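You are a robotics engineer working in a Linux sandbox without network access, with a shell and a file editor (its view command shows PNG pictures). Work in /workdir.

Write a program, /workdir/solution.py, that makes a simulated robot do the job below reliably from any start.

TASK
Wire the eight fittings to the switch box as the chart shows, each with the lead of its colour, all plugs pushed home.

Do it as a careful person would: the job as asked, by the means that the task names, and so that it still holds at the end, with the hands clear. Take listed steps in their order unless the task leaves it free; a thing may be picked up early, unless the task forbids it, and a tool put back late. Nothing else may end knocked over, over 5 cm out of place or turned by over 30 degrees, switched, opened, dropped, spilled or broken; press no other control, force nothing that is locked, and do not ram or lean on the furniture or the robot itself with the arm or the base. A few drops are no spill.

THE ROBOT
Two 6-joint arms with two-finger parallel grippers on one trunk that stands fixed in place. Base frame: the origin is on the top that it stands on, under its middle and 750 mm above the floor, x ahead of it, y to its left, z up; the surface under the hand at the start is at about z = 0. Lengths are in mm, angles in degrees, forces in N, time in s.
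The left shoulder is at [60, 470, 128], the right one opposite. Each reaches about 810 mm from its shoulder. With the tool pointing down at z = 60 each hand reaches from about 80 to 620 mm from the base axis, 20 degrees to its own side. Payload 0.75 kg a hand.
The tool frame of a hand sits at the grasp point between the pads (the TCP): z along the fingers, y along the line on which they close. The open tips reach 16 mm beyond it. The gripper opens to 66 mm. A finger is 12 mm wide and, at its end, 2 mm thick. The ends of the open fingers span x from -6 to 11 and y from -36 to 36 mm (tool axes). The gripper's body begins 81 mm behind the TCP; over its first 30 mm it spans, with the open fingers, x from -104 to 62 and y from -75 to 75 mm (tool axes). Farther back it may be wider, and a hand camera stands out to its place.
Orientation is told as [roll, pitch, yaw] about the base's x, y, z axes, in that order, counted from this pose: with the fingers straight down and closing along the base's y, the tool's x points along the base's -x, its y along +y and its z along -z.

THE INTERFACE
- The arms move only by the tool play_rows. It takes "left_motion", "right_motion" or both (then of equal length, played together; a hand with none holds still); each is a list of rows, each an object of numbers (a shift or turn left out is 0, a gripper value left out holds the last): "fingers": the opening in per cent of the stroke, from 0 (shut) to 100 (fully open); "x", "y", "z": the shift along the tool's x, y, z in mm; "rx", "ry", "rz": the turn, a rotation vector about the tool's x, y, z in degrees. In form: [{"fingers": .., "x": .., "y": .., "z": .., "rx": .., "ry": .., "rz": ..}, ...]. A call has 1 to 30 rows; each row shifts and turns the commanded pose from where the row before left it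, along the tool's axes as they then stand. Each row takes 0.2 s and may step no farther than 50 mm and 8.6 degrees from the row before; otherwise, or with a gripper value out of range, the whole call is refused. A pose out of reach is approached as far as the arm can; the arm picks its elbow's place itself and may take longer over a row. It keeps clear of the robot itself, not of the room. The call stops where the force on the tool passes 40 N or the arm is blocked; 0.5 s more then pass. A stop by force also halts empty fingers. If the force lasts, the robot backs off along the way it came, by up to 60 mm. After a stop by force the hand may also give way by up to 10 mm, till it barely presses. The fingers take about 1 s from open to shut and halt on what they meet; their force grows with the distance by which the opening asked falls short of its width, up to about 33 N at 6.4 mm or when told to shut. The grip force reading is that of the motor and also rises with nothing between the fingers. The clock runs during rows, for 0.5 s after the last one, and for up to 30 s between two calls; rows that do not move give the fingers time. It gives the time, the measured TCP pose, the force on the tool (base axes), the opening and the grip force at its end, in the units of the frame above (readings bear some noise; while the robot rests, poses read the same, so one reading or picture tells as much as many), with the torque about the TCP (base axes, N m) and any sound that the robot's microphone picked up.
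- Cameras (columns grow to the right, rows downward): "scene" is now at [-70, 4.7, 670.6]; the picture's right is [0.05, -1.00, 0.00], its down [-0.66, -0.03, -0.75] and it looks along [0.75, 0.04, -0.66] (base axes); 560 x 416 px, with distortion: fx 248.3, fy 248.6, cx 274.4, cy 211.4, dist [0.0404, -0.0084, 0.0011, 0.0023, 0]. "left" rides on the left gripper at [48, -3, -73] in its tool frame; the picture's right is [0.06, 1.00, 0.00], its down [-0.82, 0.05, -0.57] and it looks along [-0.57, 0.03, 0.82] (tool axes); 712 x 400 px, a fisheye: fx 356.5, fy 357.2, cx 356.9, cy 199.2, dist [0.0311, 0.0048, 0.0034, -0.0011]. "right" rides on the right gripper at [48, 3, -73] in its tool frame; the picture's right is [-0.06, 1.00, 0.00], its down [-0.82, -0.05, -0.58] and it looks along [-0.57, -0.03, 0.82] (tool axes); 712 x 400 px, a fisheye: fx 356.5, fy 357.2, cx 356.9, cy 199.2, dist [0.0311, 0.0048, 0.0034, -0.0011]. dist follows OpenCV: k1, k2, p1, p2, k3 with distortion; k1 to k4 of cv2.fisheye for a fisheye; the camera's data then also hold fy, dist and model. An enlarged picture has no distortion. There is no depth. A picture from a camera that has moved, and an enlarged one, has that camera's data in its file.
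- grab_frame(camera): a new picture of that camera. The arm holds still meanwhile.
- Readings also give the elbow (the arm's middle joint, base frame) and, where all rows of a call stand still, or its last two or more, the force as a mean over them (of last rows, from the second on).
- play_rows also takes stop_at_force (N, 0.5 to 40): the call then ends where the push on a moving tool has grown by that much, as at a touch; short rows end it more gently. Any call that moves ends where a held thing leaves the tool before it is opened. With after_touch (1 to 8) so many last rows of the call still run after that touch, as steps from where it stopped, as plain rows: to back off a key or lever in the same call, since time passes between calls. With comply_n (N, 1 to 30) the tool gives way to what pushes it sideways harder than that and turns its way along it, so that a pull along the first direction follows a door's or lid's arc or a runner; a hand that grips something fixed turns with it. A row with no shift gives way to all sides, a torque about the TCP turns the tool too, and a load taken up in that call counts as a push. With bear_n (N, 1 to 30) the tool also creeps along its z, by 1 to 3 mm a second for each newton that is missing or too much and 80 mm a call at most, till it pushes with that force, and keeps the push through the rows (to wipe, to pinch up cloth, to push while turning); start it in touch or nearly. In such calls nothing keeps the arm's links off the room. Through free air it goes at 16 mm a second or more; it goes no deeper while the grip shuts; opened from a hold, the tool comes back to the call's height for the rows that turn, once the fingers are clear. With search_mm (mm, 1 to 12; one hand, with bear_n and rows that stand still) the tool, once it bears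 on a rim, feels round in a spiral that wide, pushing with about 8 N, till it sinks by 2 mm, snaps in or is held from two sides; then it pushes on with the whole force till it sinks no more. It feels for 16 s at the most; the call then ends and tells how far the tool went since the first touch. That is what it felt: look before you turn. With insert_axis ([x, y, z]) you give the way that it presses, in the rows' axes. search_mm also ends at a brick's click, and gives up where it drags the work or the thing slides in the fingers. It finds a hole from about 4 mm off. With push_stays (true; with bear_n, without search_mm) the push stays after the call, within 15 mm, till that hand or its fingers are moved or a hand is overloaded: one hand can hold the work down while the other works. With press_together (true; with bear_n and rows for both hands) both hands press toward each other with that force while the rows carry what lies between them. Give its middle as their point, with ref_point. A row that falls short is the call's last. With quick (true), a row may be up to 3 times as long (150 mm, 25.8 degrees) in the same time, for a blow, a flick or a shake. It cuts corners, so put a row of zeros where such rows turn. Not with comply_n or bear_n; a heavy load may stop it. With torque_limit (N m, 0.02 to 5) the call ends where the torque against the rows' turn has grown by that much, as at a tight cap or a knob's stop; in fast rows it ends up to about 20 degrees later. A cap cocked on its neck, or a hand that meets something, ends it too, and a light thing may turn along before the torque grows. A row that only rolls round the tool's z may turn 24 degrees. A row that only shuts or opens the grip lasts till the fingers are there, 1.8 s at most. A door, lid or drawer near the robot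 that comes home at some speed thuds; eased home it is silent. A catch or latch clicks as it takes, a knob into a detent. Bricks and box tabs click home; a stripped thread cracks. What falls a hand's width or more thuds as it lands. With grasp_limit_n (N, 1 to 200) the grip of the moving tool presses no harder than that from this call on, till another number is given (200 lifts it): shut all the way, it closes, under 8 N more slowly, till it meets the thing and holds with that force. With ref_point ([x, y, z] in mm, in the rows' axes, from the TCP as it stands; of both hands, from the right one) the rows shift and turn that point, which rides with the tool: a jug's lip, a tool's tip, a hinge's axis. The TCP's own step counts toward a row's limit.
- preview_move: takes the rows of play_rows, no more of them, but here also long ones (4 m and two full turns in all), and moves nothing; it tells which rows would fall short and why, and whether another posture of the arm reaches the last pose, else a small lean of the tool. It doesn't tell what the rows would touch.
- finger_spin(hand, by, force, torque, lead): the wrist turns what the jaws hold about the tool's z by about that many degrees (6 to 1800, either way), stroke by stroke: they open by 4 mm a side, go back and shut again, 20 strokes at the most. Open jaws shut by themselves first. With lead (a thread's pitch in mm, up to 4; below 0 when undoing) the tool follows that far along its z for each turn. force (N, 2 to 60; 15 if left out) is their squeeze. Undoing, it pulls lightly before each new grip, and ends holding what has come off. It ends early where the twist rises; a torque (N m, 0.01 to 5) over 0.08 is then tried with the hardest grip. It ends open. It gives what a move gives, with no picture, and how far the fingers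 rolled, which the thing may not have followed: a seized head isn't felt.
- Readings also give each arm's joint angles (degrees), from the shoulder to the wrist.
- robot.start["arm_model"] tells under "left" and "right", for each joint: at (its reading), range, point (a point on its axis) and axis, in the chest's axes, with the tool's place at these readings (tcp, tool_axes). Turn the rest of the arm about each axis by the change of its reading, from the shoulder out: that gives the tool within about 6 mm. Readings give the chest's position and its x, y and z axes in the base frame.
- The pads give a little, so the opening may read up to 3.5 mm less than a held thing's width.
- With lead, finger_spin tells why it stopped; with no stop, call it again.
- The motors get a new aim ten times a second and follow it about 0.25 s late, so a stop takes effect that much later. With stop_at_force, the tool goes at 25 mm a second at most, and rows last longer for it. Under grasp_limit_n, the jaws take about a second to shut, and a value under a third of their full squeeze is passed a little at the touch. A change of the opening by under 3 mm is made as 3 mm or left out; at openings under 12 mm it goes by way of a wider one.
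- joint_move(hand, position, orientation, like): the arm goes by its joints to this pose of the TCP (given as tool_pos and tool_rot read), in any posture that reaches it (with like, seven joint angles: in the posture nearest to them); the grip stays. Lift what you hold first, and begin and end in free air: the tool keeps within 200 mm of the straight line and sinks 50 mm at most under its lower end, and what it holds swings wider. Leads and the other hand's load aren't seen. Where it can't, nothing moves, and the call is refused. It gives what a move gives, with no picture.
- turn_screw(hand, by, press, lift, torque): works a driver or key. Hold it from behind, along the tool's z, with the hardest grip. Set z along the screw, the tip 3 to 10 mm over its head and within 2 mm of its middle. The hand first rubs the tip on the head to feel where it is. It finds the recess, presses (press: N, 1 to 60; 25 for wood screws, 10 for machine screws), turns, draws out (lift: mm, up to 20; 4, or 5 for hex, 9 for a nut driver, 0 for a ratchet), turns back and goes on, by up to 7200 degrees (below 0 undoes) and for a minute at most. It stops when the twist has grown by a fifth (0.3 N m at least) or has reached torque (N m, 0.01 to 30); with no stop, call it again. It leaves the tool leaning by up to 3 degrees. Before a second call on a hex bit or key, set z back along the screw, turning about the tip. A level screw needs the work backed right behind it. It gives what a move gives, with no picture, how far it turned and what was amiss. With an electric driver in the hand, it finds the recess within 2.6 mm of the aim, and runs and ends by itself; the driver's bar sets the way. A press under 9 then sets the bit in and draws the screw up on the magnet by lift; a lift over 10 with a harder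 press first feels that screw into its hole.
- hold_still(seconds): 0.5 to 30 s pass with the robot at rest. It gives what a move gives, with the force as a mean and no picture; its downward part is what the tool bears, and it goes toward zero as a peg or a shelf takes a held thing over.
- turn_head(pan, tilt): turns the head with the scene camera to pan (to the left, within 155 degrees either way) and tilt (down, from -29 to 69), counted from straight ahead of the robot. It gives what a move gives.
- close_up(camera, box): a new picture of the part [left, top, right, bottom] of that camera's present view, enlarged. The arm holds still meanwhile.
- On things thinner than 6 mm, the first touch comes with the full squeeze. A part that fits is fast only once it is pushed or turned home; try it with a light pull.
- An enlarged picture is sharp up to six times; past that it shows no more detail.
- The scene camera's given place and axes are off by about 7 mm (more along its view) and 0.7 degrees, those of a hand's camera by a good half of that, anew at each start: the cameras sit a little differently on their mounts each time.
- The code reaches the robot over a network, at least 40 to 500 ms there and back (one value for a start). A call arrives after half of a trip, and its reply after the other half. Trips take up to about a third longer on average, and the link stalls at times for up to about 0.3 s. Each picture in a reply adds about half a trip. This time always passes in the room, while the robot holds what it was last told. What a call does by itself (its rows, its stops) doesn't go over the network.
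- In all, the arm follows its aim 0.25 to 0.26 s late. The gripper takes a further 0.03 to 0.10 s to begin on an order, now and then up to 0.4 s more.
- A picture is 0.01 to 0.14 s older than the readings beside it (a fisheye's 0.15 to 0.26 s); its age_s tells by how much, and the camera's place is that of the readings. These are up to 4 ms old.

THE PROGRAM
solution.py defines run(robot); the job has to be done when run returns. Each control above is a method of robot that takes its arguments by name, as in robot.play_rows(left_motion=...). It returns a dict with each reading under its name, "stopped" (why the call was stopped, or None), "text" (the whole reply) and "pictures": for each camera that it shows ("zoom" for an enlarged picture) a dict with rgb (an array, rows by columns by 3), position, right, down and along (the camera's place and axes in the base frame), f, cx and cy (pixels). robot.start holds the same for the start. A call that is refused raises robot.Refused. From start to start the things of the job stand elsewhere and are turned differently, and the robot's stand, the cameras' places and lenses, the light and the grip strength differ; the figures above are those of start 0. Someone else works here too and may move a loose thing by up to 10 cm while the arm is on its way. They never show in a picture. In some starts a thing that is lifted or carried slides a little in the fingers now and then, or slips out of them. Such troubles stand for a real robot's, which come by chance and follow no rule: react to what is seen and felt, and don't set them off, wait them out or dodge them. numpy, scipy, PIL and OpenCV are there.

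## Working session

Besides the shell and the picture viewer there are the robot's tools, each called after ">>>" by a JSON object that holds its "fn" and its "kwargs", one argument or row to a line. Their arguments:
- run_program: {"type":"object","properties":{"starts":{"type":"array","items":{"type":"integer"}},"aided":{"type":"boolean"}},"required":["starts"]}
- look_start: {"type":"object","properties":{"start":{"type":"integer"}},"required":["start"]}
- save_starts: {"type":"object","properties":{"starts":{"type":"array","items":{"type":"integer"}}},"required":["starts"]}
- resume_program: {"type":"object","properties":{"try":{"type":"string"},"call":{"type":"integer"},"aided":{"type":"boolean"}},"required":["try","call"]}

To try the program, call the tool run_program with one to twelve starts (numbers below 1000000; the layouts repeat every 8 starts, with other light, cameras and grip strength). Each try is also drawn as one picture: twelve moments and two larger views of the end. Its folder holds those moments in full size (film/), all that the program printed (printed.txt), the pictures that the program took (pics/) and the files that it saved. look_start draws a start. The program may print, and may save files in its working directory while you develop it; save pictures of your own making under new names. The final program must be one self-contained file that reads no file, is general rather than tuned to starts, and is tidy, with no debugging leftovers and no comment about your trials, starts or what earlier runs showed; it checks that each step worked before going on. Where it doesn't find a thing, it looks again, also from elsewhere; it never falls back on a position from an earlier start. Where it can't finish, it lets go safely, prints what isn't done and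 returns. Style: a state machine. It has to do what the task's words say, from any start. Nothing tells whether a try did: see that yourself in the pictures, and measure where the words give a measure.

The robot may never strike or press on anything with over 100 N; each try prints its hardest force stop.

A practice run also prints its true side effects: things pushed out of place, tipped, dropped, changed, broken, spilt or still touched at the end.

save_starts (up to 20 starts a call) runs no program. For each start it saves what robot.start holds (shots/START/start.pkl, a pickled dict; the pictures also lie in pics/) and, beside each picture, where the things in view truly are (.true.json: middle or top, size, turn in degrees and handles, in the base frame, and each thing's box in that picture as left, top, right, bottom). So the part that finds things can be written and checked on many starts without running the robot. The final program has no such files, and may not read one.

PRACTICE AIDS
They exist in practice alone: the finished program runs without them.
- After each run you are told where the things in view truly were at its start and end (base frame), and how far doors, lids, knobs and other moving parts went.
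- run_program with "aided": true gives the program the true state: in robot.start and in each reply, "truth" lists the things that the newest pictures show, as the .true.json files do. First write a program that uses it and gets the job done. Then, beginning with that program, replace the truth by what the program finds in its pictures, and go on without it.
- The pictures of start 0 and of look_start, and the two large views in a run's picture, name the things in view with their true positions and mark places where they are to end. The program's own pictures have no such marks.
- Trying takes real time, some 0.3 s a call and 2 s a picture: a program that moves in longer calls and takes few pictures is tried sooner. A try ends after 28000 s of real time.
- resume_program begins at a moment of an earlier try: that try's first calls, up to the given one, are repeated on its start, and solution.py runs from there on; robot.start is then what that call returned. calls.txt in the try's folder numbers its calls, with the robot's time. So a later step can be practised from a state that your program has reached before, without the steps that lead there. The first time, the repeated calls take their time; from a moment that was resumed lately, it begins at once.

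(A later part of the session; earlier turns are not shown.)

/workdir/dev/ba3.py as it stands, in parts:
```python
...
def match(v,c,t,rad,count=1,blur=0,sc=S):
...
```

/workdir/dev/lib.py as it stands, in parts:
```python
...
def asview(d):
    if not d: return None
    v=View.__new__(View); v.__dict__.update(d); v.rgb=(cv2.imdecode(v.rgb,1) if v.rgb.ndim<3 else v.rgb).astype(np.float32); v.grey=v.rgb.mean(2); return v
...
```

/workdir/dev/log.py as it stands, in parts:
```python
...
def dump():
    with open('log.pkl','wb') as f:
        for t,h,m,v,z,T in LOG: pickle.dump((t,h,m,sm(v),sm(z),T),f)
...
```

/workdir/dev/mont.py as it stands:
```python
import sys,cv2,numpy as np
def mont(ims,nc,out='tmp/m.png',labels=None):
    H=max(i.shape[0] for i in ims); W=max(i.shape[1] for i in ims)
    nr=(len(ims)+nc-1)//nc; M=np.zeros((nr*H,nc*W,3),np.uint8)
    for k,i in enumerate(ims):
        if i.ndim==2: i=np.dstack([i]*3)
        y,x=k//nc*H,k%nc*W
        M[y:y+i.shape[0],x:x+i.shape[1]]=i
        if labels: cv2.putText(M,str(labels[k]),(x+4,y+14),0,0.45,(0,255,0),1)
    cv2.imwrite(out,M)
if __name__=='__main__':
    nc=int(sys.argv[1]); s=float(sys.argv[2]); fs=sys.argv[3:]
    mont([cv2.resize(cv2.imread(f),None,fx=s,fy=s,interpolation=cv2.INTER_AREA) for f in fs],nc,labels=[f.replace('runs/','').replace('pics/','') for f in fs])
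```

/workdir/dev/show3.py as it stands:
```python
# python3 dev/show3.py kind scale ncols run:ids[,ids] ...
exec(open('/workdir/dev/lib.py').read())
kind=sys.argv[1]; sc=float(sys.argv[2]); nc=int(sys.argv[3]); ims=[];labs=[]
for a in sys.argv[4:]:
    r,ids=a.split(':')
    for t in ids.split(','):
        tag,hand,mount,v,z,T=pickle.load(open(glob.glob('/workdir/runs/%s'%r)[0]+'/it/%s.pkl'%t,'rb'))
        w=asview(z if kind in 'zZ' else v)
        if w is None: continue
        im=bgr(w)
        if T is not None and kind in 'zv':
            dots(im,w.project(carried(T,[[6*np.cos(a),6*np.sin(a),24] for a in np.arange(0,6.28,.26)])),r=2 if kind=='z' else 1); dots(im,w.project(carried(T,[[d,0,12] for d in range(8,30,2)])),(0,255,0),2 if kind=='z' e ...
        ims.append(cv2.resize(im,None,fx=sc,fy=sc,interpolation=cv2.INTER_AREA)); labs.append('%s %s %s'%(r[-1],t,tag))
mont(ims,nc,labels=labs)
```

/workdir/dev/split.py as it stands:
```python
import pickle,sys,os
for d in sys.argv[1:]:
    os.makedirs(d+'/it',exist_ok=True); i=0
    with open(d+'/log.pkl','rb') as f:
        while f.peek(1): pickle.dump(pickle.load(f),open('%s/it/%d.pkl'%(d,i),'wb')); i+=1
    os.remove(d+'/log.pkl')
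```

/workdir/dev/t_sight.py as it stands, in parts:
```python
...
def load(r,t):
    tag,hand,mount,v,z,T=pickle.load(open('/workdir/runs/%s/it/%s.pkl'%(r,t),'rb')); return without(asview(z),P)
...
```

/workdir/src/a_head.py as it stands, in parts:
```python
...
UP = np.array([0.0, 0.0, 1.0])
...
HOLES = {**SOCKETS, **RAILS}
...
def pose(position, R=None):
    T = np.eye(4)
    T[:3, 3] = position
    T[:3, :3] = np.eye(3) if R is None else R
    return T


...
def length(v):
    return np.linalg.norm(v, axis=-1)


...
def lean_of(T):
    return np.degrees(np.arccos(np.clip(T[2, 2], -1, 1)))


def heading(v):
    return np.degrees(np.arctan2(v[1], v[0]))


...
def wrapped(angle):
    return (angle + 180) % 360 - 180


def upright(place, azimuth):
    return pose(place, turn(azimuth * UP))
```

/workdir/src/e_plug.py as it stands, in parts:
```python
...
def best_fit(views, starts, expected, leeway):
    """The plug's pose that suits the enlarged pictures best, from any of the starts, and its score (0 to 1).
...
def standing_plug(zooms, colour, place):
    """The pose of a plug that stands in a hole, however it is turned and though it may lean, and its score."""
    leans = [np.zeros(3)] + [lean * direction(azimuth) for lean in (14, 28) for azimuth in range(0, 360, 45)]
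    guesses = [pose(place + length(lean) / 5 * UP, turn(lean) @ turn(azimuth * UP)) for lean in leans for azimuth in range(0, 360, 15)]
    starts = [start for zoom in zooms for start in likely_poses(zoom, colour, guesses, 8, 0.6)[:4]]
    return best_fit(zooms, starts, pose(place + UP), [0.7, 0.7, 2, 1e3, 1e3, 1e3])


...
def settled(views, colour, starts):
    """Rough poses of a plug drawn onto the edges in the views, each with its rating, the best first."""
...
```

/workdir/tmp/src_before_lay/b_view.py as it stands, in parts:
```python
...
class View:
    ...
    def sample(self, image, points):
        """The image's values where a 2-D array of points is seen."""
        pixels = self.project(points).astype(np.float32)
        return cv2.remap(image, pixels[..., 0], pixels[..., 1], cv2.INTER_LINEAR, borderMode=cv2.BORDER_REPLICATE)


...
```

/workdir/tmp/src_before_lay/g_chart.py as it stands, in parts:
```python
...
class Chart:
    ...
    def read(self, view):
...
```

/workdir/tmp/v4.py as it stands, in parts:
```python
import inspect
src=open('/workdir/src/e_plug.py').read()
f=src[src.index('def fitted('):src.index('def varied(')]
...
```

```bash
cd /workdir; cp solution.py dev/sol_029.py; python3 dev/split.py runs/029_* >/dev/null; for r in 207 303 311 310 314; do echo == $r; python3 dev/story.py 029_start$r | cut -c1-330; done
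```

```text
== 207

76 WHITE (1, 2) -> STERN LIGHT left #13 0.96 s(-52,235,25) l0 b90 way0.0[0,180]h15 #14 0.88 h(-52,236,42) l0 b90 h14/0 endSTERN LIGHT b110 l0 ENTER #18 0.81 h(-113,100,36) l1 b110 h15/2 RELEASE #19 0.93 s(-113,100,37) l1 b110 
123 WHITE (1, 3) -> 6 left #21 0.85 s(-18,234,26) l15 b164 way0.3[-10,180]h15 #22 0.85 h(-17,234,42) l15 b164 h16/10 DROP 0.8 [ 22.  66. 116.] !!dropped @(24,63,127) 
161 WHITE None -> 6 left #25 0.81 l(-3,77,22) l29 b110 !!cannot be taken as it lies @(18,69,119) 
185 WHITE STERN LIGHT -> STERN LIGHT left #27 0.93 s(-113,100,37) l1 b110 way0.0[0,180]h15 #28 0.80 h(-109,95,53) l0 b110 h14/1 TOW endSTERN LIGHT b110 l0 ENTER #33 0.83 h(-113,100,37) l3 b112 h14/2 RELEASE #35 0.90 s(-113,100,37) l4 b112 
277 WHITE None -> 6 left #37 0.08 l(42,297,22) l92 b-83 SEARCH #41 0.89 l(-64,379,20) l60 b-141 way36.4[40,60]h22 #42 0.76 h(-66,378,32) l59 b-143 h23/40 SLIP:row 12 !!left hand was stopped on its way @(-46,307,187) 
375 WHITE None -> 6 left #45 0.23 l(-24,297,40) l115 b35 SEARCH #48 0.73 l(5,303,21) l61 b-172 way36.5[,60,-75]h22 !!fingers did not close on  @(8,286,38) 
448 WHITE None -> 6 left #51 0.83 l(-18,329,18) l60 b-152 way17.6[-50,150]h17 #52 0.77 h(-19,329,36) l58 b-155 h17/46 end6 b111 l0 ENTER #56 0.96 h(28,26,58) l7 b103 h17/47 end6 b111 l0 ENTER #59 0.84 h(30,26,36) l2 b107 h17/47 RELEASE #61 0.95 s(30,26,37) l2 b106 
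548 YELLOW (1, 5) -> BLOWER left #62 0.97 s(53,235,25) l0 b90 way1.3[-20,-170]h15 #63 0.81 h(52,234,41) l0 b89 h17/21 endBLOWER b74 l0 ENTER #67 0.87 h(97,100,36) l0 b74 h17/21 RELEASE #68 0.97 s(97,100,37) l0 b74 
597 YELLOW (1, 4) -> 4 left #70 0.79 s(17,234,26) l16 b14 way0.7[0,-160]h15 #71 0.86 h(17,233,43) l16 b14 h14/0 DROP 0.7 [-18.  79. 115.] !!dropped @(-18,76,125) 
636 YELLOW None -> 4 left #74 0.88 l(-39,98,42) l66 b55 way38.2[,60,-75]h22 #75 0.79 h(-37,96,61) l63 b50 h22/56 end(1, 2) b15 l20 STAND #79 0.77 h(-52,235,27) l10 b15 h21/47 RELEASE 
694 YELLOW (1, 2) -> 4 left #80 0.97 s(-52,235,26) l2 b14 way0.6[0,-160]h15 #81 0.89 h(-50,234,43) l2 b15 h14/1 end4 b78 l0 ENTER #85 0.89 h(-30,26,36) l0 b78 h14/1 RELEASE #87 0.96 s(-30,26,38) l1 b78 #88 0.97 s(-30,26,37) l1 b78 #89 0.94 s(30,26,37) l1 b106 #90 0.97 s(97,100,37) l0 b74 #92 0.86 s(-113,100,38) l2 b111
== 303

68 WHITE (1, 2) -> STERN LIGHT left #13 0.96 s(-53,235,25) l0 b90 way0.0[0,180]h15 #14 0.89 h(-52,236,40) l0 b90 h15/0 endSTERN LIGHT b110 l0 ENTER #18 0.82 h(-113,100,36) l2 b111 h15/1 RELEASE #19 0.94 s(-113,100,37) l1 b111 
116 WHITE (1, 3) -> 6 left #21 0.83 s(-18,234,26) l13 b161 way0.3[-10,180]h15 #22 0.84 h(-17,234,43) l12 b162 h15/9 DROP 0.5 [  7. 132. 114.] !!dropped @(9,130,124) 
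148 WHITE None -> 6 left #26 0.79 l(1,152,22) l31 b139 !!cannot be taken as it lies @(15,137,114) 
183 WHITE STERN LIGHT -> STERN LIGHT left #28 0.95 s(-113,100,38) l1 b111 way0.0[0,180]h15 #29 0.82 h(-110,97,53) l1 b111 h15/0 TOW endSTERN LIGHT b110 l0 ENTER #34 0.82 h(-113,100,37) l3 b112 h15/3 RELEASE #36 0.77 s(-113,100,37) l3 b112 
265 WHITE None -> 6 left #38 0.07 l(31,287,0) l65 b-20 SEARCH #42 0.90 l(-71,382,19) l61 b-135 way36.3[40,60]h22 #43 0.78 h(-71,382,35) l60 b-135 h23/39 end(1, 3) b166 l10 STAND #46 0.78 h(-17,236,25) l6 b168 h23/36 RELEASE 
377 WHITE (1, 3) -> 6 left #48 0.75 s(-18,236,26) l12 b162 way0.3[-10,180]h15 #49 0.84 h(-17,235,41) l10 b162 h15/9 end6 b111 l0 ENTER #53 0.85 h(30,26,37) l4 b112 h15/5 RELEASE #55 0.82 s(30,26,38) l3 b-16 
436 YELLOW (1, 5) -> BLOWER left #56 0.98 s(53,235,26) l0 b90 way1.4[-15,-170]h15 #57 0.85 h(54,236,42) l0 b90 h18/15 SLIP:row 6 !!left hand was stopped on its way @(69,189,106) 
460 YELLOW None -> BLOWER left #60 0.23 l(80,227,22) l161 b105 SEARCH #64 0.72 l(70,231,34) l15 b89 way10.6[-20,-30]h18 #65 0.79 h(72,231,52) l17 b91 h17/22 endBLOWER b62 l0 ENTER #69 0.75 h(97,100,36) l1 b60 h17/22 RELEASE #70 0.97 s(97,100,37) l1 b56 
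570 YELLOW (1, 4) -> 4 left #72 0.88 s(17,234,27) l14 b15 way0.7[0,-160]h15 #73 0.92 h(18,234,43) l15 b15 h14/2 DROP 0.8 [-17.  76. 116.] !!dropped @(-18,74,126) 
608 YELLOW None -> 4 left #76 0.77 l(-33,98,42) l60 b53 way37.3[,60,-75]h22 #77 0.77 h(-31,98,58) l61 b51 h22/60 end(1, 2) b15 l20 STAND #81 0.79 h(-51,234,27) l4 b14 h21/44 RELEASE 
660 YELLOW (1, 2) -> 4 left #82 0.95 s(-52,235,26) l5 b15 way0.6[0,-160]h15 #83 0.91 h(-52,232,41) l5 b15 h15/1 end4 b78 l0 ENTER #87 0.89 h(-30,26,36) l0 b79 h14/0 RELEASE #89 0.97 s(-30,26,38) l1 b79 #90 0.97 s(-30,26,37) l0 b79 #91 0.82 s(30,26,37) l1 b-62 #92 0.98 s(97,100,37) l0 b57 #94 0.87 s(-113,100,38) l1 b111
== 311

72 WHITE (1, 2) -> STERN LIGHT left #13 0.97 s(-52,235,25) l0 b90 way0.0[0,180]h15 #14 0.86 h(-52,233,40) l0 b90 h15/0 endSTERN LIGHT b110 l0 ENTER #18 0.77 h(-113,100,36) l0 b110 h15/0 RELEASE #19 0.95 s(-113,100,37) l0 b110 
117 WHITE (1, 3) -> 6 left #21 0.87 s(-18,234,26) l13 b161 way0.3[-10,180]h15 #22 0.81 h(-17,235,43) l12 b162 h16/10 DROP 1.0 [ 29.  27. 116.] !!dropped @(30,25,127) 
153 WHITE None -> 6 left #26 0.37 l(47,55,51) l134 b5 SEARCH #29 0.83 l(-23,31,44) l88 b108 way52.1[,80,90]h23 #32 0.76 h(-1,39,60) l88 b108 h-0/96 !!cannot be set down as it is held @(-3,40,74) 
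236 WHITE None -> 6 left #35 0.87 l(-9,41,43) l60 b108 way36.2[,60,-75]h22 #36 0.84 h(-8,39,59) l62 b107 h22/61 end(1, 3) b166 l10 STAND #39 0.86 h(-18,236,26) l10 b168 h22/62 RELEASE 
285 WHITE (1, 3) -> 6 left #41 0.75 s(-17,236,26) l13 b164 way0.3[-10,180]h15 #42 0.80 h(-16,236,43) l12 b162 h14/9 end6 b111 l0 ENTER #46 0.81 h(30,26,37) l2 b112 h14/11 RELEASE #48 0.87 s(30,26,37) l2 b-66 
349 YELLOW (1, 5) -> BLOWER left #49 0.98 s(53,235,25) l0 b90 way1.4[-15,-170]h15 #50 0.88 h(54,235,42) l0 b90 h15/16 endBLOWER b86 l0 ENTER #54 0.90 h(97,100,37) l2 b86 h15/17 RELEASE #55 0.96 s(97,100,37) l2 b86 
405 YELLOW (1, 4) -> 4 left #57 0.83 s(16,234,27) l16 b14 way0.7[0,-160]h15 #58 0.86 h(17,232,43) l17 b17 h15/1 DROP 0.7 [-15.  97. 117.] !!dropped @(-16,94,126) 
441 YELLOW None -> 4 left #61 0.90 l(-36,109,43) l60 b52 way36.3[50,-60]h22 #62 0.81 h(-35,107,61) l57 b52 h22/48 !!left arm cannot reach that far @(-47,119,78) 
478 YELLOW None -> 4 left #65 0.73 l(-28,107,46) l72 b48 way44.2[-70,-30]h16 #66 0.75 h(-26,107,61) l73 b52 h14/73 end(1, 2) b-66 l10 STAND #72 0.48 h(-52,236,32) l10 b-67 h14/75 !!is not seen in hand @(-50,247,46) 
547 YELLOW None -> 4 left #75 0.90 l(-54,235,25) l4 b-48 way1.7[0,-10]h15 #76 0.93 h(-52,234,41) l5 b-49 h14/0 end4 b78 l0 ENTER #80 0.87 h(-30,26,36) l0 b79 h14/0 RELEASE #82 0.97 s(-30,26,38) l0 b79 #83 0.97 s(-30,26,38) l0 b79 #84 0.86 s(30,26,37) l1 b-78 #85 0.95 s(97,100,37) l1 b86 #86 0.95 s(-113,100,38) l0 b109
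== 310

62 BROWN (-1, 3) -> BILGE PUMP right #12 0.89 s(-18,-234,24) l0 b-90 way1.2[-20,170]h15 #13 0.91 h(-17,-236,40) l0 b-90 h14/20 endBILGE PUMP b-118 l0 ENTER #17 0.89 h(97,-100,36) l4 b-119 h14/16 RELEASE #18 0.93 s(96,-100,36) l3 b-119 
106 BROWN (-1, 2) -> 3 right #20 0.88 s(-53,-234,27) l15 b-20 way0.5[-10,170]h15 #21 0.81 h(-54,-234,41) l14 b-19 h16/9 DROP 1.0 [-30. -23. 116.] !!dropped @(-31,-24,123) 
142 BROWN None -> 3 right #25 0.71 l(-42,-37,43) l60 b-83 way36.6[,50,60]h22 #26 0.78 h(-43,-37,58) l59 b-84 h23/49 !!right arm cannot reach that far @(-62,-41,78) 
192 BROWN None -> 3 right #30 0.71 l(-56,-39,43) l60 b-78 way35.8[40,60]h22 #33 0.51 h(-74,-41,71) l118 b-80 h1/138 !!right arm cannot reach that far @(-74,-43,79) 
247 BROWN None -> 3 right #37 0.71 l(-64,-37,43) l60 b-74 way35.6[40,60]h22 #40 0.51 h(-84,-40,70) l119 b-78 h1/137 !!right arm cannot reach that far @(-83,-42,78) 
301 BROWN None -> 3 right #44 0.69 l(-74,-39,44) l60 b-71 way35.5[40,60]h22 #47 0.51 h(-95,-46,70) l120 b-70 h3/140 !!right arm cannot reach that far @(-91,-46,77) 
362 BROWN None -> 3 right #51 0.70 l(-82,-40,43) l61 b-68 way35.6[40,60]h22 #54 0.55 h(-100,-44,71) l119 b-69 h1/139 !!right arm cannot reach that far @(-98,-46,78) 
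419 BROWN None -> 3 right #57 0.75 l(-90,-42,44) l60 b-64 way15.1[-50,-150]h17 #58 0.92 h(-86,-42,56) l57 b-60 h20/45 end3 b-80 l0 ENTER #62 0.90 h(-30,-27,36) l1 b-83 h20/46 RELEASE #64 0.93 s(-31,-26,36) l1 b-83 
484 GREY (-1, 4) -> BOW LIGHT right #65 0.95 s(17,-235,25) l0 b-90 way0.0[0,180]h15 #66 0.86 h(18,-234,40) l1 b-91 h16/0 endBOW LIGHT b-94 l0 ENTER #70 0.81 h(-113,-100,36) l1 b-94 h16/1 RELEASE #71 0.92 s(-114,-100,37) l1 b-94 
533 GREY (-1, 5) -> 7 right #72 0.85 s(52,-234,25) l0 b-169 way3.6[-35,160]h15 #73 0.90 h(51,-236,38) l1 b-170 h16/36 DROP 0.2 [  59. -194.  117.] !!dropped @(57,-194,130) 
569 GREY None -> 7 right #76 0.87 l(49,-198,19) l61 b-154 way43.2[70,-90]h22 #77 0.80 h(49,-197,34) l60 b-155 h23/70 end(-1, 4) b-174 l30 STAND #81 0.49 h(18,-235,26) l4 b-172 h26/43 !!is not seen in hand @(18,-229,54) 
623 GREY None -> 7 right #84 0.87 l(17,-235,26) l10 b-174 way3.6[-35,160]h15 #85 0.91 h(18,-235,42) l10 b-174 h15/35 end7 b-94 l0 ENTER #89 0.86 h(90,-26,36) l2 b-95 h15/36 RELEASE #91 0.78 s(89,-26,37) l2 b54 #92 0.88 s(90,-26,37) l2 b-96 #93 0.92 s(97,-100,37) l0 b-120 #94 0.85 s(-30,-26,36) l1 b-64 #95 0.91 s(-113,-100,37) l0
== 314

53 WHITE (1, 2) -> STERN LIGHT left #12 0.97 s(-52,235,25) l0 b90 way0.2[-5,180]h15 #13 0.77 h(-50,235,40) l1 b91 h16/6 endSTERN LIGHT b110 l0 ENTER #17 0.80 h(-113,100,37) l1 b111 h16/6 RELEASE #18 0.93 s(-113,100,37) l1 b111 
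92 WHITE (1, 3) -> 6 left #20 0.82 s(-17,234,26) l15 b164 way3.4[-30,170]h15 #21 0.91 h(-16,233,43) l14 b165 h15/29 DROP 0.7 [ 17.  85. 114.] !!dropped @(18,85,125) 
126 WHITE None -> 6 left #24 0.79 l(-1,88,22) l31 b111 !!cannot be taken as it lies @(-2,97,119) 
148 WHITE STERN LIGHT -> STERN LIGHT left #26 0.94 s(-113,100,37) l1 b111 way0.3[-10,180]h15 #27 0.78 h(-107,93,61) l0 b111 h15/11 TOW endSTERN LIGHT b110 l0 ENTER #34 0.72 h(-110,96,58) l3 b107 h15/11 endSTERN LIGHT b110 l0 ENTER #38 0.75 h(-113,100,36) l0 b111 h15/11 RELEASE #39 0.94 s(-113,100,37) l0 b110 
255 WHITE None -> 6 left #41 0.10 l(19,272,10) l21 b92 SEARCH #45 0.90 l(-23,410,19) l61 b-122 way36.9[40,60]h22 #48 0.64 h(-34,420,48) l120 b-123 h0/140 end(1, 3) b166 l10 STAND #51 0.78 h(-17,236,25) l3 b167 h22/29 RELEASE 
365 WHITE (1, 3) -> 6 left #53 0.76 s(-18,235,26) l13 b-34 way9.2[-25,150]h15 #54 0.81 h(-16,234,44) l6 b-33 h16/33 SLIP:row 15 !!left hand was stopped on its way @(-2,176,227) !!left arm cannot reach that far 
395 WHITE None -> 6 left #57 0.38 l(-24,173,47) l123 b-54 SEARCH #60 0.77 l(4,137,21) l44 b142 !!cannot be taken as it lies @(-9,137,118) 
468 WHITE STERN LIGHT -> STERN LIGHT left #62 0.95 s(-112,100,38) l1 b111 way0.1[-5,180]h15 #63 0.80 h(-109,94,54) l1 b111 h16/6 TOW endSTERN LIGHT b110 l0 ENTER #68 0.87 h(-113,100,36) l2 b111 h16/1 RELEASE #69 0.94 s(-113,100,37) l1 b111 
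552 WHITE None -> 6 left #71 0.09 l(37,314,27) l94 b-82 SEARCH #75 0.91 l(-48,426,6) l61 b-115 way49.0[50,135]h23 #76 0.94 h(-46,430,18) l61 b-115 h22/50 !!left arm cannot reach that far @(-57,446,35) 
644 WHITE None -> 6 left #79 0.87 l(-54,428,7) l51 b-107 way44.6[-50,45]h23 #80 0.91 h(-52,429,22) l50 b-106 h23/49 end(1, 2) b166 l0 STAND #83 0.86 h(-52,235,24) l0 b166 h23/49 RELEASE 
697 WHITE (1, 2) -> 6 left #85 0.93 s(-52,235,27) l13 b136 way4.1[-30,180]h15 #86 0.89 h(-54,235,41) l13 b136 h15/30 end6 b111 l0 ENTER #90 0.94 h(30,26,36) l2 b112 h15/27 RELEASE #92 0.90 s(30,26,37) l2 b-47 
758 YELLOW (1, 5) -> BLOWER left #93 0.98 s(53,235,25) l0 b90 way1.2[-20,-170]h15 #94 0.86 h(54,234,40) l0 b92 h13/20 endBLOWER b74 l0 ENTER #98 0.87 h(97,100,36) l0 b74 h13/20 RELEASE #99 0.97 s(97,100,37) l0 b74 
804 YELLOW (1, 4) -> 4 left #101 0.84 s(17,234,27) l16 b14 way4.3[-35,-160]h15 #102 0.89 h(18,232,45) l16 b14 h13/35 DROP 0.7 [-20.  85. 113.] !!dropped @(-21,87,123) 
842 YELLOW None -> 4 left #105 0.81 l(-27,93,42) l60 b63 way38.0[,60,-75]h22 #106 0.86 h(-25,91,61) l61 b60 h22/59 !!left arm cannot reach that far @(-41,102,74) 
878 YELLOW None -> 4 left #109 0.75 l(-35,93,42) l60 b58 way38.0[,60,-75]h22 #110 0.83 h(-32,92,60) l62 b55 h22/60 !!left arm cannot reach that far @(-47,105,75) 
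917 YELLOW None -> 4 left #113 0.87 l(-45,96,43) l60 b50 way37.1[50,-60]h22 #114 0.81 h(-42,95,59) l62 b48 h21/50 !!left arm cannot reach that far @(-55,109,76) 
955 YELLOW None -> 4 left #117 0.85 l(-51,108,42) l61 b45 way35.9[,40,-60]h22 #119 0.74 h(-51,109,59) l61 b43 h18/39 end(1, 2) b14 l10 STAND #122 0.80 h(-53,234,28) l7 b12 h21/36 RELEASE 
1007 YELLOW (1, 2) -> 4 left #123 0.96 s(-52,235,25) l6 b8 way4.5[-35,-160]h15 #124 0.90 h(-51,233,42) l7 b9 h15/35 end4 b78 l0 ENTER #128 0.87 h(-30,26,36) l0 b79 h15/35 RELEASE #130 0.97 s(-30,26,37) l0 b78 #131 0.96 s(-30,26,37) l0 b78 #132 0.90 s(30,26,37) l0 b-56 #133 0.98 s(97,100,37) l0 b75 #134 0.94 s(-113,100,38) l1 b11
```

```bash
cd /workdir; python3 dev/show3.py z 0.6 5 029_start314:52,53,54,92,132 029_start303:55,91 029_start311:48,84 029_start310:91; for r in 313 316 317; do echo == $r; python3 dev/story.py 029_start$r | grep "None\|TOW\|!!\|LOST" | cut -c1-300; done
```

```text
== 313
106 BROWN (-1, 2) -> 3 right #22 0.85 s(-53,-234,27) l16 b-18 way0.7[-15,170]h15 #23 0.82 h(-52,-233,45) l15 b-17 h15/14 DROP 0.5 [ -45. -139.  115.] !!dropped @(-47,-138,126) 
141 BROWN None -> 3 right #26 0.82 l(-49,-124,43) l60 b-47 !!cannot be taken as it lies @(-58,-144,122) 
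163 BROWN BILGE PUMP -> BILGE PUMP right #28 0.95 s(97,-100,36) l2 b-119 way1.7[-25,170]h15 #29 0.92 h(103,-94,62) l0 b-119 h16/26 TOW endBILGE PUMP b-118 l0 ENTER #34 0.87 h(97,-100,36) l1 b-119 h15/26 RELEASE #35 0.96 s(97,-100,36) l1 b-119 
241 BROWN None -> 3 right #37 0.27 l(23,-326,32) l17 b-126 SEARCH #40 0.82 l(-31,-373,18) l61 b43 way35.4[40,60]h22 #41 0.75 h(-28,-375,35) l57 b44 h18/37 end3 b-104 l0 ENTER #45 0.85 h(-30,-26,36) l0 b-106 h21/38 RELEASE #47 0.96 s(-30,-26,37) l0 b-105 
375 GREY (-1, 5) -> 7 right #56 0.89 s(51,-234,26) l0 b-169 way3.6[-35,160]h15 #57 0.94 h(51,-234,40) l0 b-171 h17/35 DROP 1.1 [ 88. -26. 118.] !!dropped @(88,-28,125) 
410 GREY None -> 7 right #60 0.78 l(91,-49,55) l116 b-118 !!cannot be taken as it lies @(54,-53,112) 
432 GREY BOW LIGHT -> BOW LIGHT right #62 0.96 s(-113,-100,37) l2 b-94 way0.0[0,180]h15 #63 0.92 h(-110,-96,54) l1 b-94 h16/1 TOW endBOW LIGHT b-94 l0 ENTER #68 0.86 h(-113,-100,36) l1 b-94 h16/0 RELEASE #69 0.96 s(-113,-100,37) l1 b-94 
509 GREY None -> 7 right #71 0.06 l(57,-277,-12) l106 b43 SEARCH #75 0.84 l(-45,-431,8) l61 b110 way41.2[50,-60]h22 #76 0.79 h(-44,-430,20) l61 b110 h24/50 end(-1, 5) b174 l10 STAND #79 0.86 h(54,-234,27) l10 b177 h24/50 RELEASE 
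== 316
108 WHITE (1, 3) -> 6 left #20 0.68 s(-18,234,27) l13 b162 way0.6[-15,180]h15 #21 0.85 h(-18,235,43) l12 b161 h16/14 DROP 0.9 [ 25.  43. 114.] !!dropped @(24,42,126) 
139 WHITE None -> 6 left #24 0.23 l(47,38,27) l21 b161 SEARCH #27 0.81 l(-18,37,43) l88 b111 way45.7[60,75]h22 #30 0.34 h(0,41,62) l78 b110 h-4/107 !!is not seen in hand @(2,47,67) 
214 WHITE None -> 6 left #33 0.89 l(-12,41,43) l60 b108 way36.6[,60,-75]h22 #34 0.81 h(-9,41,60) l61 b109 h23/61 end(1, 3) b166 l10 STAND #37 0.81 h(-17,235,26) l9 b167 h23/61 RELEASE 
720 BROWN (-1, 2) -> 3 right #110 0.81 s(-53,-234,27) l15 b-17 way0.8[-15,170]h15 #111 0.88 h(-53,-233,44) l15 b-17 h14/14 DROP 0.9 [-32. -42. 115.] !!dropped @(-32,-40,127) 
759 BROWN None -> 3 right #114 0.77 l(-51,-51,44) l60 b-79 
776 BROWN None -> 3 left #116 0.81 l(-50,-50,43) l61 b-79 
796 BROWN None -> 3 right #118 0.77 l(-51,-51,44) l61 b-79 
814 BROWN None -> 3 left #120 0.83 l(-50,-50,43) l61 b-79 
834 BROWN None -> 3 right #122 0.79 l(-51,-51,43) l60 b-79 way36.1[40,60]h22 #124 0.76 h(-53,-51,57) l61 b-77 h21/40 !!right arm cannot reach that far @(-71,-59,76) 
876 BROWN None -> 3 right #127 0.77 l(-61,-53,43) l62 b-74 way37.6[60,75]h22 #128 0.82 h(-60,-50,60) l62 b-73 h22/59 end(-1, 2) b5 l20 STAND #131 0.75 h(-52,-234,27) l13 b4 h22/53 RELEASE 
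1122 ORANGE (-1, 1) -> HORN right LOST #163 0.15 s(-86,-233,32) l38 b28 !!board is not where it was 
1204 ORANGE None -> HORN right #178 0.83 l(-88,-235,26) l0 b-90 way0.0[0,180]h15 #179 0.87 h(-86,-233,41) l0 b-90 h16/0 endHORN b-118 l0 ENTER #183 0.87 h(-43,-100,36) l1 b-118 h16/1 RELEASE #184 0.96 s(-43,-100,37) l1 b-118 
== 317
123 WHITE (1, 3) -> 6 left #21 0.83 s(-18,234,26) l14 b162 way0.6[-15,180]h15 #22 0.86 h(-17,234,42) l13 b163 h16/15 DROP 0.6 [ 10. 110. 118.] !!dropped @(13,108,129) 
158 WHITE None -> 6 left #25 0.83 l(-2,115,22) l29 b118 !!cannot be taken as it lies @(-5,116,129) 
182 WHITE STERN LIGHT -> STERN LIGHT left #27 0.94 s(-113,100,38) l2 b110 way0.0[0,180]h15 #28 0.87 h(-109,94,61) l1 b110 h15/1 TOW endSTERN LIGHT b110 l0 ENTER #33 0.81 h(-113,100,37) l1 b111 h14/1 RELEASE #34 0.94 s(-113,100,38) l1 b111 
270 WHITE None -> 6 left #36 0.09 l(20,291,21) l85 b105 SEARCH #40 0.91 l(-64,385,19) l60 b-136 way35.8[40,60]h22 #41 0.83 h(-64,386,34) l60 b-137 h22/40 end(1, 3) b166 l10 STAND #44 0.77 h(-15,235,26) l6 b168 h21/36 RELEASE 
1028 BROWN (-1, 2) -> 3 right #130 0.88 s(-52,-233,27) l15 b-17 way0.7[-15,170]h15 #131 0.89 h(-53,-232,41) l15 b-17 h16/15 DROP 0.6 [ -38. -101.  117.] !!dropped @(-39,-100,129) 
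1066 BROWN None -> 3 right #134 0.33 l(-68,-110,22) l14 b-108 SEARCH #137 0.73 l(-67,-110,22) l15 b-58 way25.3[30,-150]h18 !!fingers do not get to  @(-73,-107,49) 
1137 BROWN None -> 3 right #141 0.75 l(-68,-110,22) l14 b-58 way34.7[40,45]h21 #142 0.83 h(-66,-109,42) l15 b-58 h22/41 !!right arm cannot reach that far @(-67,-108,66) 
1194 BROWN None -> 3 right #146 0.68 l(-72,-113,22) l13 b-57 way35.8[,30,45]h23 #147 0.81 h(-71,-111,40) l10 b-56 h22/29 !!right arm cannot reach that far @(-67,-109,68) 
1249 BROWN None -> 3 right #150 0.75 l(-71,-111,22) l15 b-57 way46.8[50,-135]h23 #151 0.83 h(-75,-108,26) l14 b-62 h21/47 end(-1, 2) b-74 l0 STAND #154 0.89 h(-51,-234,25) l0 b-74 h21/45 RELEASE 
1501 ORANGE (-1, 1) -> HORN right LOST #181 0.15 s(-88,-235,32) l28 b23 !!board is not where it was 
1592 ORANGE None -> HORN right #197 0.83 l(-87,-235,25) l1 b-90 way0.0[0,180]h15 #198 0.94 h(-86,-233,40) l2 b-90 h15/1 endHORN b-118 l0 ENTER #202 0.91 h(-42,-99,59) l4 b-117 h15/3 endHORN b-118 l0 ENTER #205 0.89 h(-43,-100,37) l2 b-118 h15/2 RELEASE #206 0.98 s(-43,-100,38) l3 b-118 
```

View /workdir/tmp/m.png

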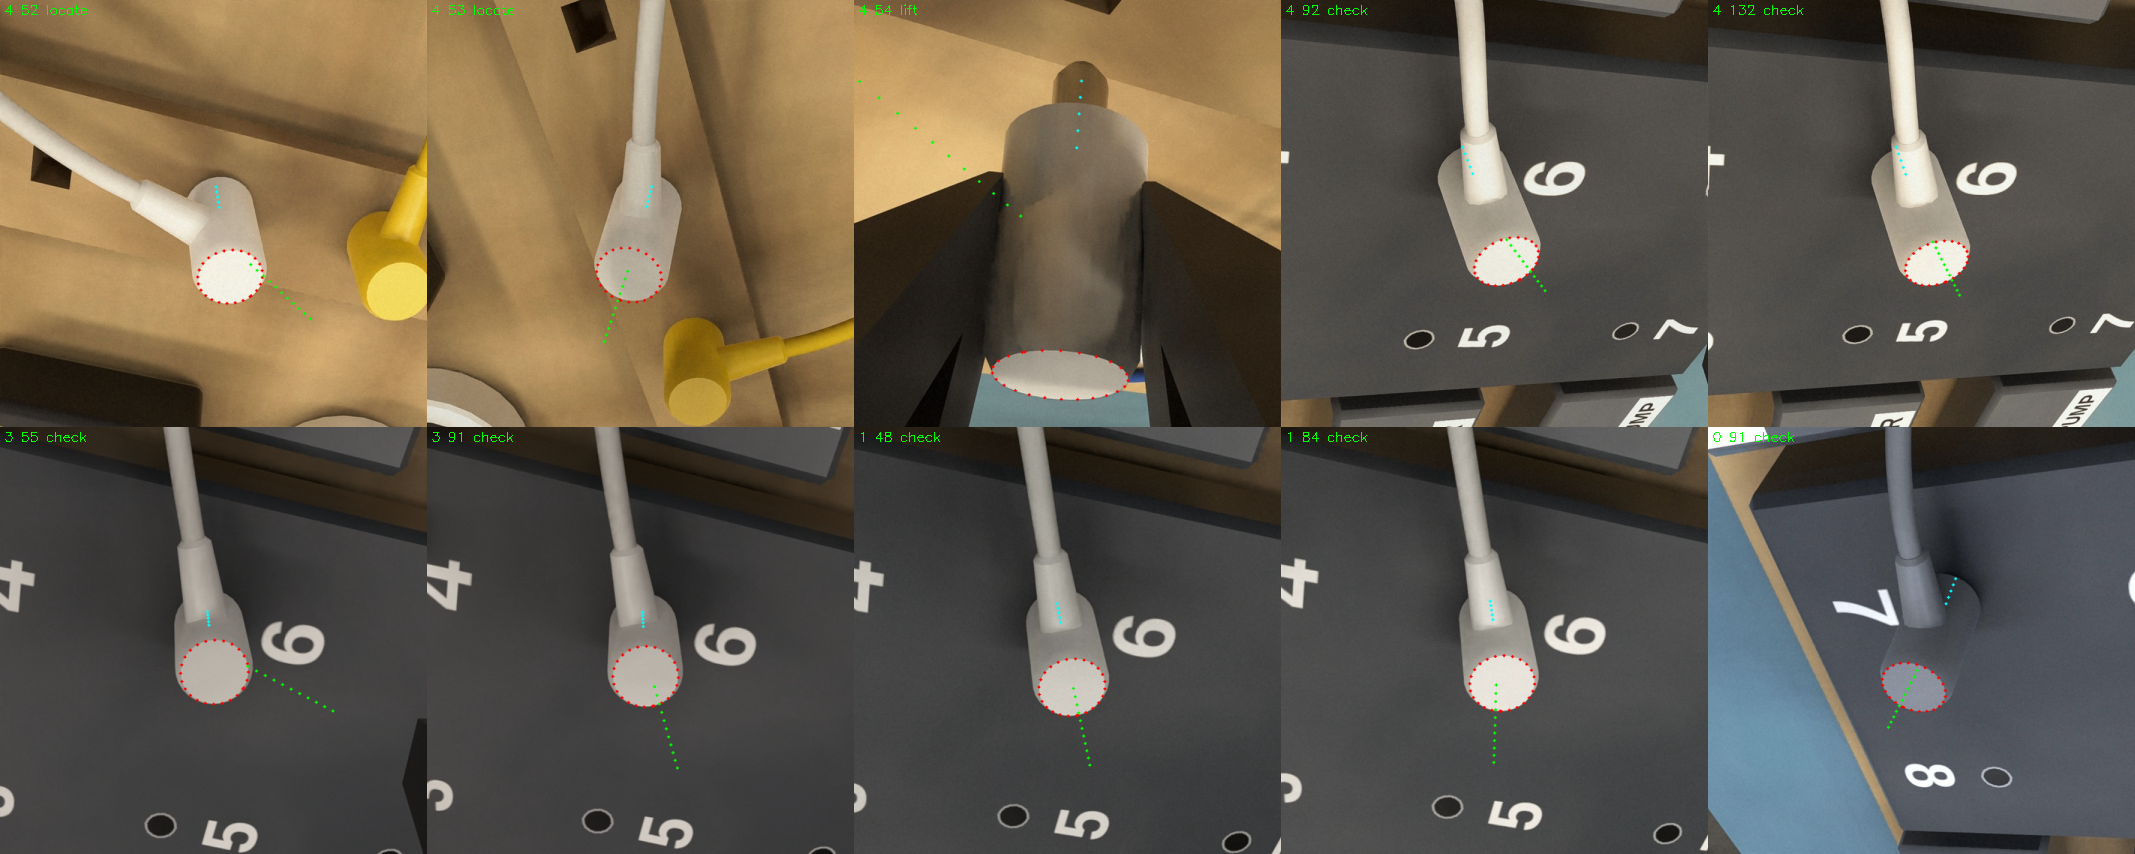

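```bash
cd /workdir; cat > dev/boots.py <<'E'
import re,glob,pickle,collections
out=[]
for f in sorted(glob.glob('/workdir/runs/02[5-9]_start*/log.txt')):
    r=f.split('/')[-2]; state=None; last={}; col=None; cur=[]
    L=open(f).read().split('\n'); known={}
    for i,l in enumerate(L):
        m=re.match(r'(\w+) t [\d.]+(?: (\w+) )?',l)
        if m:
            state=m[1]; cur=[]
            if m[2]: col=m[2]
        m=re.match(r'\s+\[(\d+)\] plug (\S+) \[(.*?)\] \[.*?\] (\w+) lean (\d+) boot (\S+)',l)
        if not m: continue
        p=[float(x) for x in m[3].split()]; key=None
        for k in known:
            if abs(k[0]-p[0])<6 and abs(k[1]-p[1])<6: key=k
        if m[4]=='held':
            if state in('seat','stand'):
                known.pop(key,None); known[(p[0],p[1])]=(float(m[6]),col)
        elif m[4]=='standing':
            cur.append(int(m[1]))
            truth=known.get(key,(None,col))
            out.append(dict(run=r,ids=list(cur),state=state,score=float(m[2]),p=p,lean=int(m[5]),boot=float(m[6]),true=truth[0],col=truth[1]))
pickle.dump(out,open('/workdir/tmp/boots.pkl','wb'))
w=lambda a:abs((a+180)%360-180)
c=collections.Counter(); n=collections.Counter()
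for o in out:
    if o['true'] is not None and o['score']>.6:
        n[o['state'],o['col']]+=1; c[o['state'],o['col']]+=w(o['boot']-o['true'])>45
print({k:(c[k],n[k]) for k in n})
d=collections.defaultdict(list)
for o in out:
    if o['true'] is None and o['score']>.6 and o['state']=='locate': d[o['col'],round(o['p'][0]/35+.5),o['p'][1]>0].append(round(o['boot']))
for k in sorted(d): print(k,collections.Counter(10*round(b/10) for b in d[k]).most_common())
E
python3 dev/boots.py
```

```text
{('check', 'WHITE'): (69, 214), ('check', 'YELLOW'): (1, 208), ('check', 'BLUE'): (1, 182), ('check', 'RED'): (1, 181), ('locate', 'RED'): (0, 4), ('check', 'BROWN'): (10, 195), ('check', 'GREY'): (27, 210), ('check', 'ORANGE'): (64, 181), ('check', 'PURPLE'): (2, 183), ('locate', 'ORANGE'): (0, 6), ('locate', 'GREY'): (0, 17), ('locate', 'PURPLE'): (0, 7), ('locate', 'YELLOW'): (0, 8), ('locate', 'BROWN'): (0, 15), ('locate', 'WHITE'): (2, 46), ('locate', 'BLUE'): (0, 6)}
('BLUE', -3, True) [(20, 43), (10, 1)]
('BLUE', -2, True) [(90, 44)]
('BROWN', -1, False) [(-20, 52), (-10, 40), (-50, 1)]
('BROWN', 0, False) [(-90, 47)]
('GREY', 1, False) [(-90, 47)]
('GREY', 2, False) [(-170, 41), (160, 9), (150, 4), (-180, 1)]
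('ORANGE', -3, False) [(-20, 52), (-30, 18), (-10, 1)]
('ORANGE', -2, False) [(-90, 36), (-80, 6)]
('PURPLE', 3, False) [(-90, 44)]
('PURPLE', 4, False) [(-160, 42)]
('RED', 3, True) [(90, 43), (100, 2)]
('RED', 4, True) [(160, 42), (170, 4)]
('WHITE', -1, True) [(90, 49)]
('WHITE', 0, True) [(160, 90), (170, 4), (150, 2)]
('YELLOW', 1, True) [(20, 77), (10, 17), (50, 1)]
('YELLOW', 2, True) [(90, 48)]
```

```bash
cd /workdir; python3 - <<'E'
p='src/e_plug.py'; s=open(p).read()
old='''    return best_fit(zooms, starts, pose(place + UP), [0.7, 0.7, 2, 1e3, 1e3, 1e3])
'''
new='''    expected, leeway = pose(place + UP), [0.7, 0.7, 2, 1e3, 1e3, 1e3]
    found, score = best_fit(zooms, starts, expected, leeway)
    turned = settled(zooms, colour, [found @ upright(0 * UP, azimuth) for azimuth in range(0, 360, 20)])[0][0]
    return (found, score) if found[:3, 0] @ turned[:3, 0] > 0.9 else best_fit(zooms, [turned], expected, leeway)
'''
assert old in s; open(p,'w').write(s.replace(old,new))
E
cat > dev/t_boot.py <<'E'
exec(open('/workdir/dev/lib.py').read())
import random; random.seed(int(sys.argv[1]))
O=[o for o in pickle.load(open('/workdir/tmp/boots.pkl','rb')) if o['score']>.6]
bad=[o for o in O if o['true'] is not None and abs(wrapped(o['boot']-o['true']))>45]
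good=[o for o in O if o not in bad]
S=random.sample(bad,30) if sys.argv[1]=='0' else random.sample(good,int(sys.argv[2]))
t0=time.time()
for o in S:
    try: Z=[asview(pickle.load(open('/workdir/runs/%s/it/%s.pkl'%(o['run'],t),'rb'))[4]) for t in o['ids']]
    except Exception as e: continue
    hole=min(HOLES.values(),key=lambda h:length(h-o['p']))
    T,s=standing_plug(Z,o['col'],hole); true=o['boot'] if o['true'] is None else o['true']
    print(o['run'],o['ids'],o['col'],o['state'],'was %.2f b%d z%.1f l%d'%(o['score'],o['boot'],o['p'][2],o['lean']),'now %.2f b%d z%.1f l%d'%(s,heading(T[:3,0]),T[2,3],lean_of(T)),'WRONG' if abs(wrapped(heading(T[:3,0])-true))>20 else '')
print((time.time()-t0)/len(S))
E
(python3 dev/t_boot.py 1 60 > tmp/w.txt & python3 dev/t_boot.py 0; wait; cat tmp/w.txt)
```

```text
027_start205 [154] WHITE check was 0.85 b-64 z35.3 l0 now 0.95 b111 z35.4 l0 
027_start208 [169] WHITE check was 0.84 b-64 z37.1 l1 now 0.94 b112 z37.2 l0 
025_start58 [148] ORANGE check was 0.90 b66 z36.6 l1 now 0.97 b-112 z36.6 l0 
026_start97 [123] ORANGE check was 0.88 b68 z36.6 l1 now 0.98 b-112 z36.5 l0 
028_start302 [222] WHITE check was 0.85 b-82 z37.0 l1 now 0.95 b113 z37.1 l0 
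028_start301 [152] GREY check was 0.76 b62 z36.8 l1 now 0.85 b-96 z36.9 l1 
027_start207 [269] ORANGE check was 0.88 b77 z36.5 l0 now 0.99 b-112 z36.5 l0 
027_start201 [29] WHITE check was 0.85 b-70 z36.9 l2 now 0.95 b111 z37.0 l1 
028_start301 [32] WHITE check was 0.85 b-65 z36.9 l2 now 0.94 b112 z37.0 l2 
027_start204 [117] GREY check was 0.81 b56 z36.4 l1 now 0.91 b-95 z36.4 l0 
028_start307 [184] GREY check was 0.77 b70 z36.8 l1 now 0.86 b-96 z36.8 l1 
026_start106 [155] WHITE check was 0.94 b-64 z36.7 l1 now 0.97 b112 z36.7 l0 
028_start302 [215] ORANGE check was 0.86 b55 z36.7 l1 now 1.00 b-112 z36.6 l0 
026_start101 [154] GREY check was 0.78 b54 z36.6 l1 now 0.90 b-96 z36.6 l0 
026_start99 [149] ORANGE check was 0.86 b76 z36.6 l1 now 0.97 b-113 z36.6 l0 
029_start313 [89] GREY check was 0.77 b56 z36.7 l2 now 0.87 b-95 z36.7 l2 
025_start62 [205] WHITE check was 0.84 b-74 z36.8 l0 now 0.92 b112 z36.8 l0 
029_start303 [55] WHITE check was 0.82 b-16 z37.7 l3 now 0.82 b-16 z37.6 l2 WRONG
026_start96 [179] ORANGE check was 0.91 b45 z36.4 l0 now 0.94 b-113 z36.4 l0 
028_start304 [270] ORANGE check was 0.89 b78 z36.5 l0 now 0.91 b-111 z36.5 l0 
028_start309 [169] WHITE check was 0.87 b-80 z37.0 l1 now 0.94 b111 z36.9 l0 
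026_start101 [156] WHITE check was 0.84 b-79 z37.2 l0 now 0.94 b112 z37.1 l0 
027_start201 [145] GREY check was 0.80 b61 z36.4 l0 now 0.92 b-96 z36.4 l0 
025_start63 [27] WHITE check was 0.85 b-69 z36.7 l1 now 0.95 b112 z36.7 l1 
025_start60 [152] ORANGE check was 0.88 b80 z36.5 l0 now 0.99 b-113 z36.6 l0 
027_start202 [227] WHITE check was 0.92 b-56 z37.0 l0 now 0.89 b112 z36.8 l0 
028_start300 [131] ORANGE check was 0.88 b76 z36.7 l0 now 0.98 b-112 z36.7 l0 
028_start306 [208] GREY check was 0.81 b56 z36.7 l1 now 0.91 b-96 z36.8 l1 
028_start309 [165] ORANGE check was 0.86 b61 z36.5 l0 now 0.98 b-113 z36.5 l0 
027_start204 [31] WHITE check was 0.84 b18 z36.5 l1 now 0.96 b110 z36.6 l1 
1.698893094062805
026_start104 [72] RED check was 0.96 b111 z36.7 l2 now 0.96 b110 z36.5 l2 
029_start316 [215] GREY check was 0.88 b-98 z36.7 l1 now 0.88 b-98 z36.7 l0 
025_start62 [76] BROWN locate was 0.89 b-90 z24.7 l0 now 0.88 b-89 z24.8 l0 
027_start202 [92] YELLOW check was 0.99 b75 z36.9 l1 now 0.99 b75 z37.0 l0 
026_start102 [162] BLUE check was 0.94 b64 z37.3 l0 now 0.92 b63 z37.4 l0 
028_start307 [146] ORANGE locate was 0.96 b-90 z24.9 l0 now 0.94 b-89 z24.8 l0 
028_start303 [560] BROWN check was 0.95 b-121 z36.4 l1 now 0.92 b-120 z36.3 l0 
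028_start305 [162] PURPLE check was 0.91 b-70 z36.3 l0 now 0.87 b-70 z36.4 l0 
028_start207 [40] WHITE check was 0.93 b111 z37.4 l1 now 0.93 b110 z37.4 l0 
026_start98 [81, 82] BROWN locate was 0.83 b-12 z26.4 l12 now 0.84 b-11 z26.3 l11 
026_start100 [157] BLUE check was 0.99 b83 z37.2 l1 now 0.98 b82 z37.0 l0 
028_start306 [216] RED check was 0.91 b105 z37.0 l0 now 0.91 b105 z37.0 l0 
025_start59 [113] BROWN check was 0.96 b-81 z36.6 l0 now 0.93 b-81 z36.6 l0 
028_start207 [514] ORANGE locate was 0.84 b-25 z25.7 l2 now 0.83 b-23 z25.6 l2 
028_start303 [47] WHITE locate was 0.97 b164 z26.6 l17 now 0.97 b163 z26.5 l16 
025_start57 [64] YELLOW check was 0.96 b79 z37.2 l2 now 0.96 b78 z37.2 l1 
028_start303 [542] RED check was 0.97 b109 z37.0 l1 now 0.96 b109 z36.8 l0 
027_start202 [228] YELLOW check was 0.89 b76 z36.4 l1 now 0.89 b76 z36.5 l0 
026_start99 [157] RED check was 0.96 b108 z36.9 l0 now 0.95 b107 z36.9 l0 
026_start101 [115] ORANGE check was 0.97 b-118 z37.0 l0 now 0.97 b-118 z37.0 l0 
027_start207 [82, 83] BROWN locate was 0.89 b-13 z26.5 l10 now 0.88 b-12 z26.5 l10 
025_start59 [145] PURPLE locate was 0.96 b-90 z24.3 l0 now 0.92 b-89 z24.3 l0 
025_start58 [154] YELLOW check was 0.98 b77 z37.0 l1 now 0.97 b76 z37.1 l0 
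025_start59 [51] BLUE check was 0.95 b61 z37.2 l0 now 0.92 b61 z36.9 l0 
029_start303 [89] YELLOW check was 0.97 b79 z37.9 l1 now 0.96 b78 z37.9 l0 
025_start57 [164] ORANGE check was 0.95 b-119 z37.3 l1 now 0.95 b-118 z37.5 l1 
028_start207 [148, 149] WHITE locate was 0.94 b144 z25.0 l1 now 0.94 b143 z25.0 l0 
026_start98 [156] YELLOW check was 0.94 b78 z37.0 l1 now 0.94 b78 z37.0 l0 
028_start302 [91] BROWN locate was 0.86 b-90 z24.3 l0 now 0.86 b-90 z24.4 l0 
025_start59 [120] GREY check was 0.95 b-94 z36.9 l1 now 0.95 b-94 z36.9 l0 
028_start312 [146] ORANGE locate was 0.76 b-22 z26.2 l9 now 0.81 b-22 z25.9 l8 
026_start99 [86] BROWN locate was 0.86 b-13 z26.3 l11 now 0.86 b-12 z26.3 l11 
028_start303 [407] RED locate was 0.92 b88 z24.5 l0 now 0.91 b88 z24.4 l0 
028_start307 [152] ORANGE check was 0.96 b-119 z37.1 l0 now 0.96 b-119 z37.2 l0 
029_start313 [92] BROWN check was 0.94 b-117 z36.0 l0 now 0.92 b-117 z36.0 l0 
027_start200 [69] RED locate was 0.95 b164 z25.2 l0 now 0.94 b163 z25.3 l0 
027_start211 [94] BROWN locate was 0.88 b-12 z26.1 l11 now 0.87 b-11 z26.1 l10 
027_start200 [37, 38] YELLOW locate was 0.85 b15 z26.8 l16 now 0.85 b14 z26.8 l15 
026_start99 [45] YELLOW check was 0.97 b79 z38.2 l0 now 0.97 b79 z38.2 l0 
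028_start304 [214, 215] ORANGE locate was 0.82 b-22 z27.4 l12 now 0.79 b-22 z27.5 l12 
027_start205 [29] YELLOW locate was 0.97 b90 z25.4 l0 now 0.97 b89 z25.4 l0 
025_start58 [151] WHITE check was 0.94 b110 z37.2 l1 now 0.94 b109 z37.2 l0 
028_start301 [155] GREY check was 0.96 b-93 z36.9 l1 now 0.96 b-93 z36.9 l0 
029_start314 [99] YELLOW check was 0.97 b74 z36.6 l0 now 0.95 b74 z36.7 l0 
026_start101 [83] BROWN check was 0.91 b-95 z36.2 l3 now 0.88 b-94 z36.0 l2 
026_start96 [110] GREY check was 0.92 b-86 z36.5 l2 now 0.92 b-85 z36.6 l1 
027_start205 [139] PURPLE check was 0.94 b-88 z36.9 l1 now 0.91 b-87 z36.8 l1 
026_start103 [44] YELLOW check was 0.97 b80 z37.8 l2 now 0.97 b79 z37.7 l2 
027_start208 [92] BROWN check was 0.88 b-121 z36.3 l2 now 0.87 b73 z36.3 l1 WRONG
028_start307 [195] BLUE check was 0.94 b90 z37.2 l1 now 0.93 b90 z36.7 l0 
028_start308 [111] GREY check was 0.83 b-98 z36.7 l3 now 0.83 b-97 z36.7 l3 
026_start96 [175] PURPLE check was 0.94 b-84 z38.1 l4 now 0.91 b-84 z38.1 l4 
027_start206 [58] BLUE check was 0.97 b86 z37.5 l1 now 0.97 b86 z37.6 l0 
027_start204 [132] ORANGE check was 0.96 b-118 z37.9 l2 now 0.97 b-117 z38.0 l2 
028_start307 [188] YELLOW check was 0.97 b78 z37.4 l0 now 0.97 b78 z37.4 l0 
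028_start308 [72, 73] RED locate was 0.86 b163 z25.2 l0 now 0.83 b163 z25.2 l0 
028_start207 [553] BLUE check was 0.95 b62 z37.1 l1 now 0.92 b62 z36.8 l0 
025_start59 [173] WHITE check was 0.94 b109 z37.6 l0 now 0.94 b109 z37.6 l0 
028_start306 [79] RED check was 0.93 b105 z37.1 l2 now 0.91 b104 z37.1 l1 
027_start201 [36] YELLOW check was 0.97 b86 z37.2 l0 now 0.96 b85 z37.2 l0 
1.5757306416829426
```

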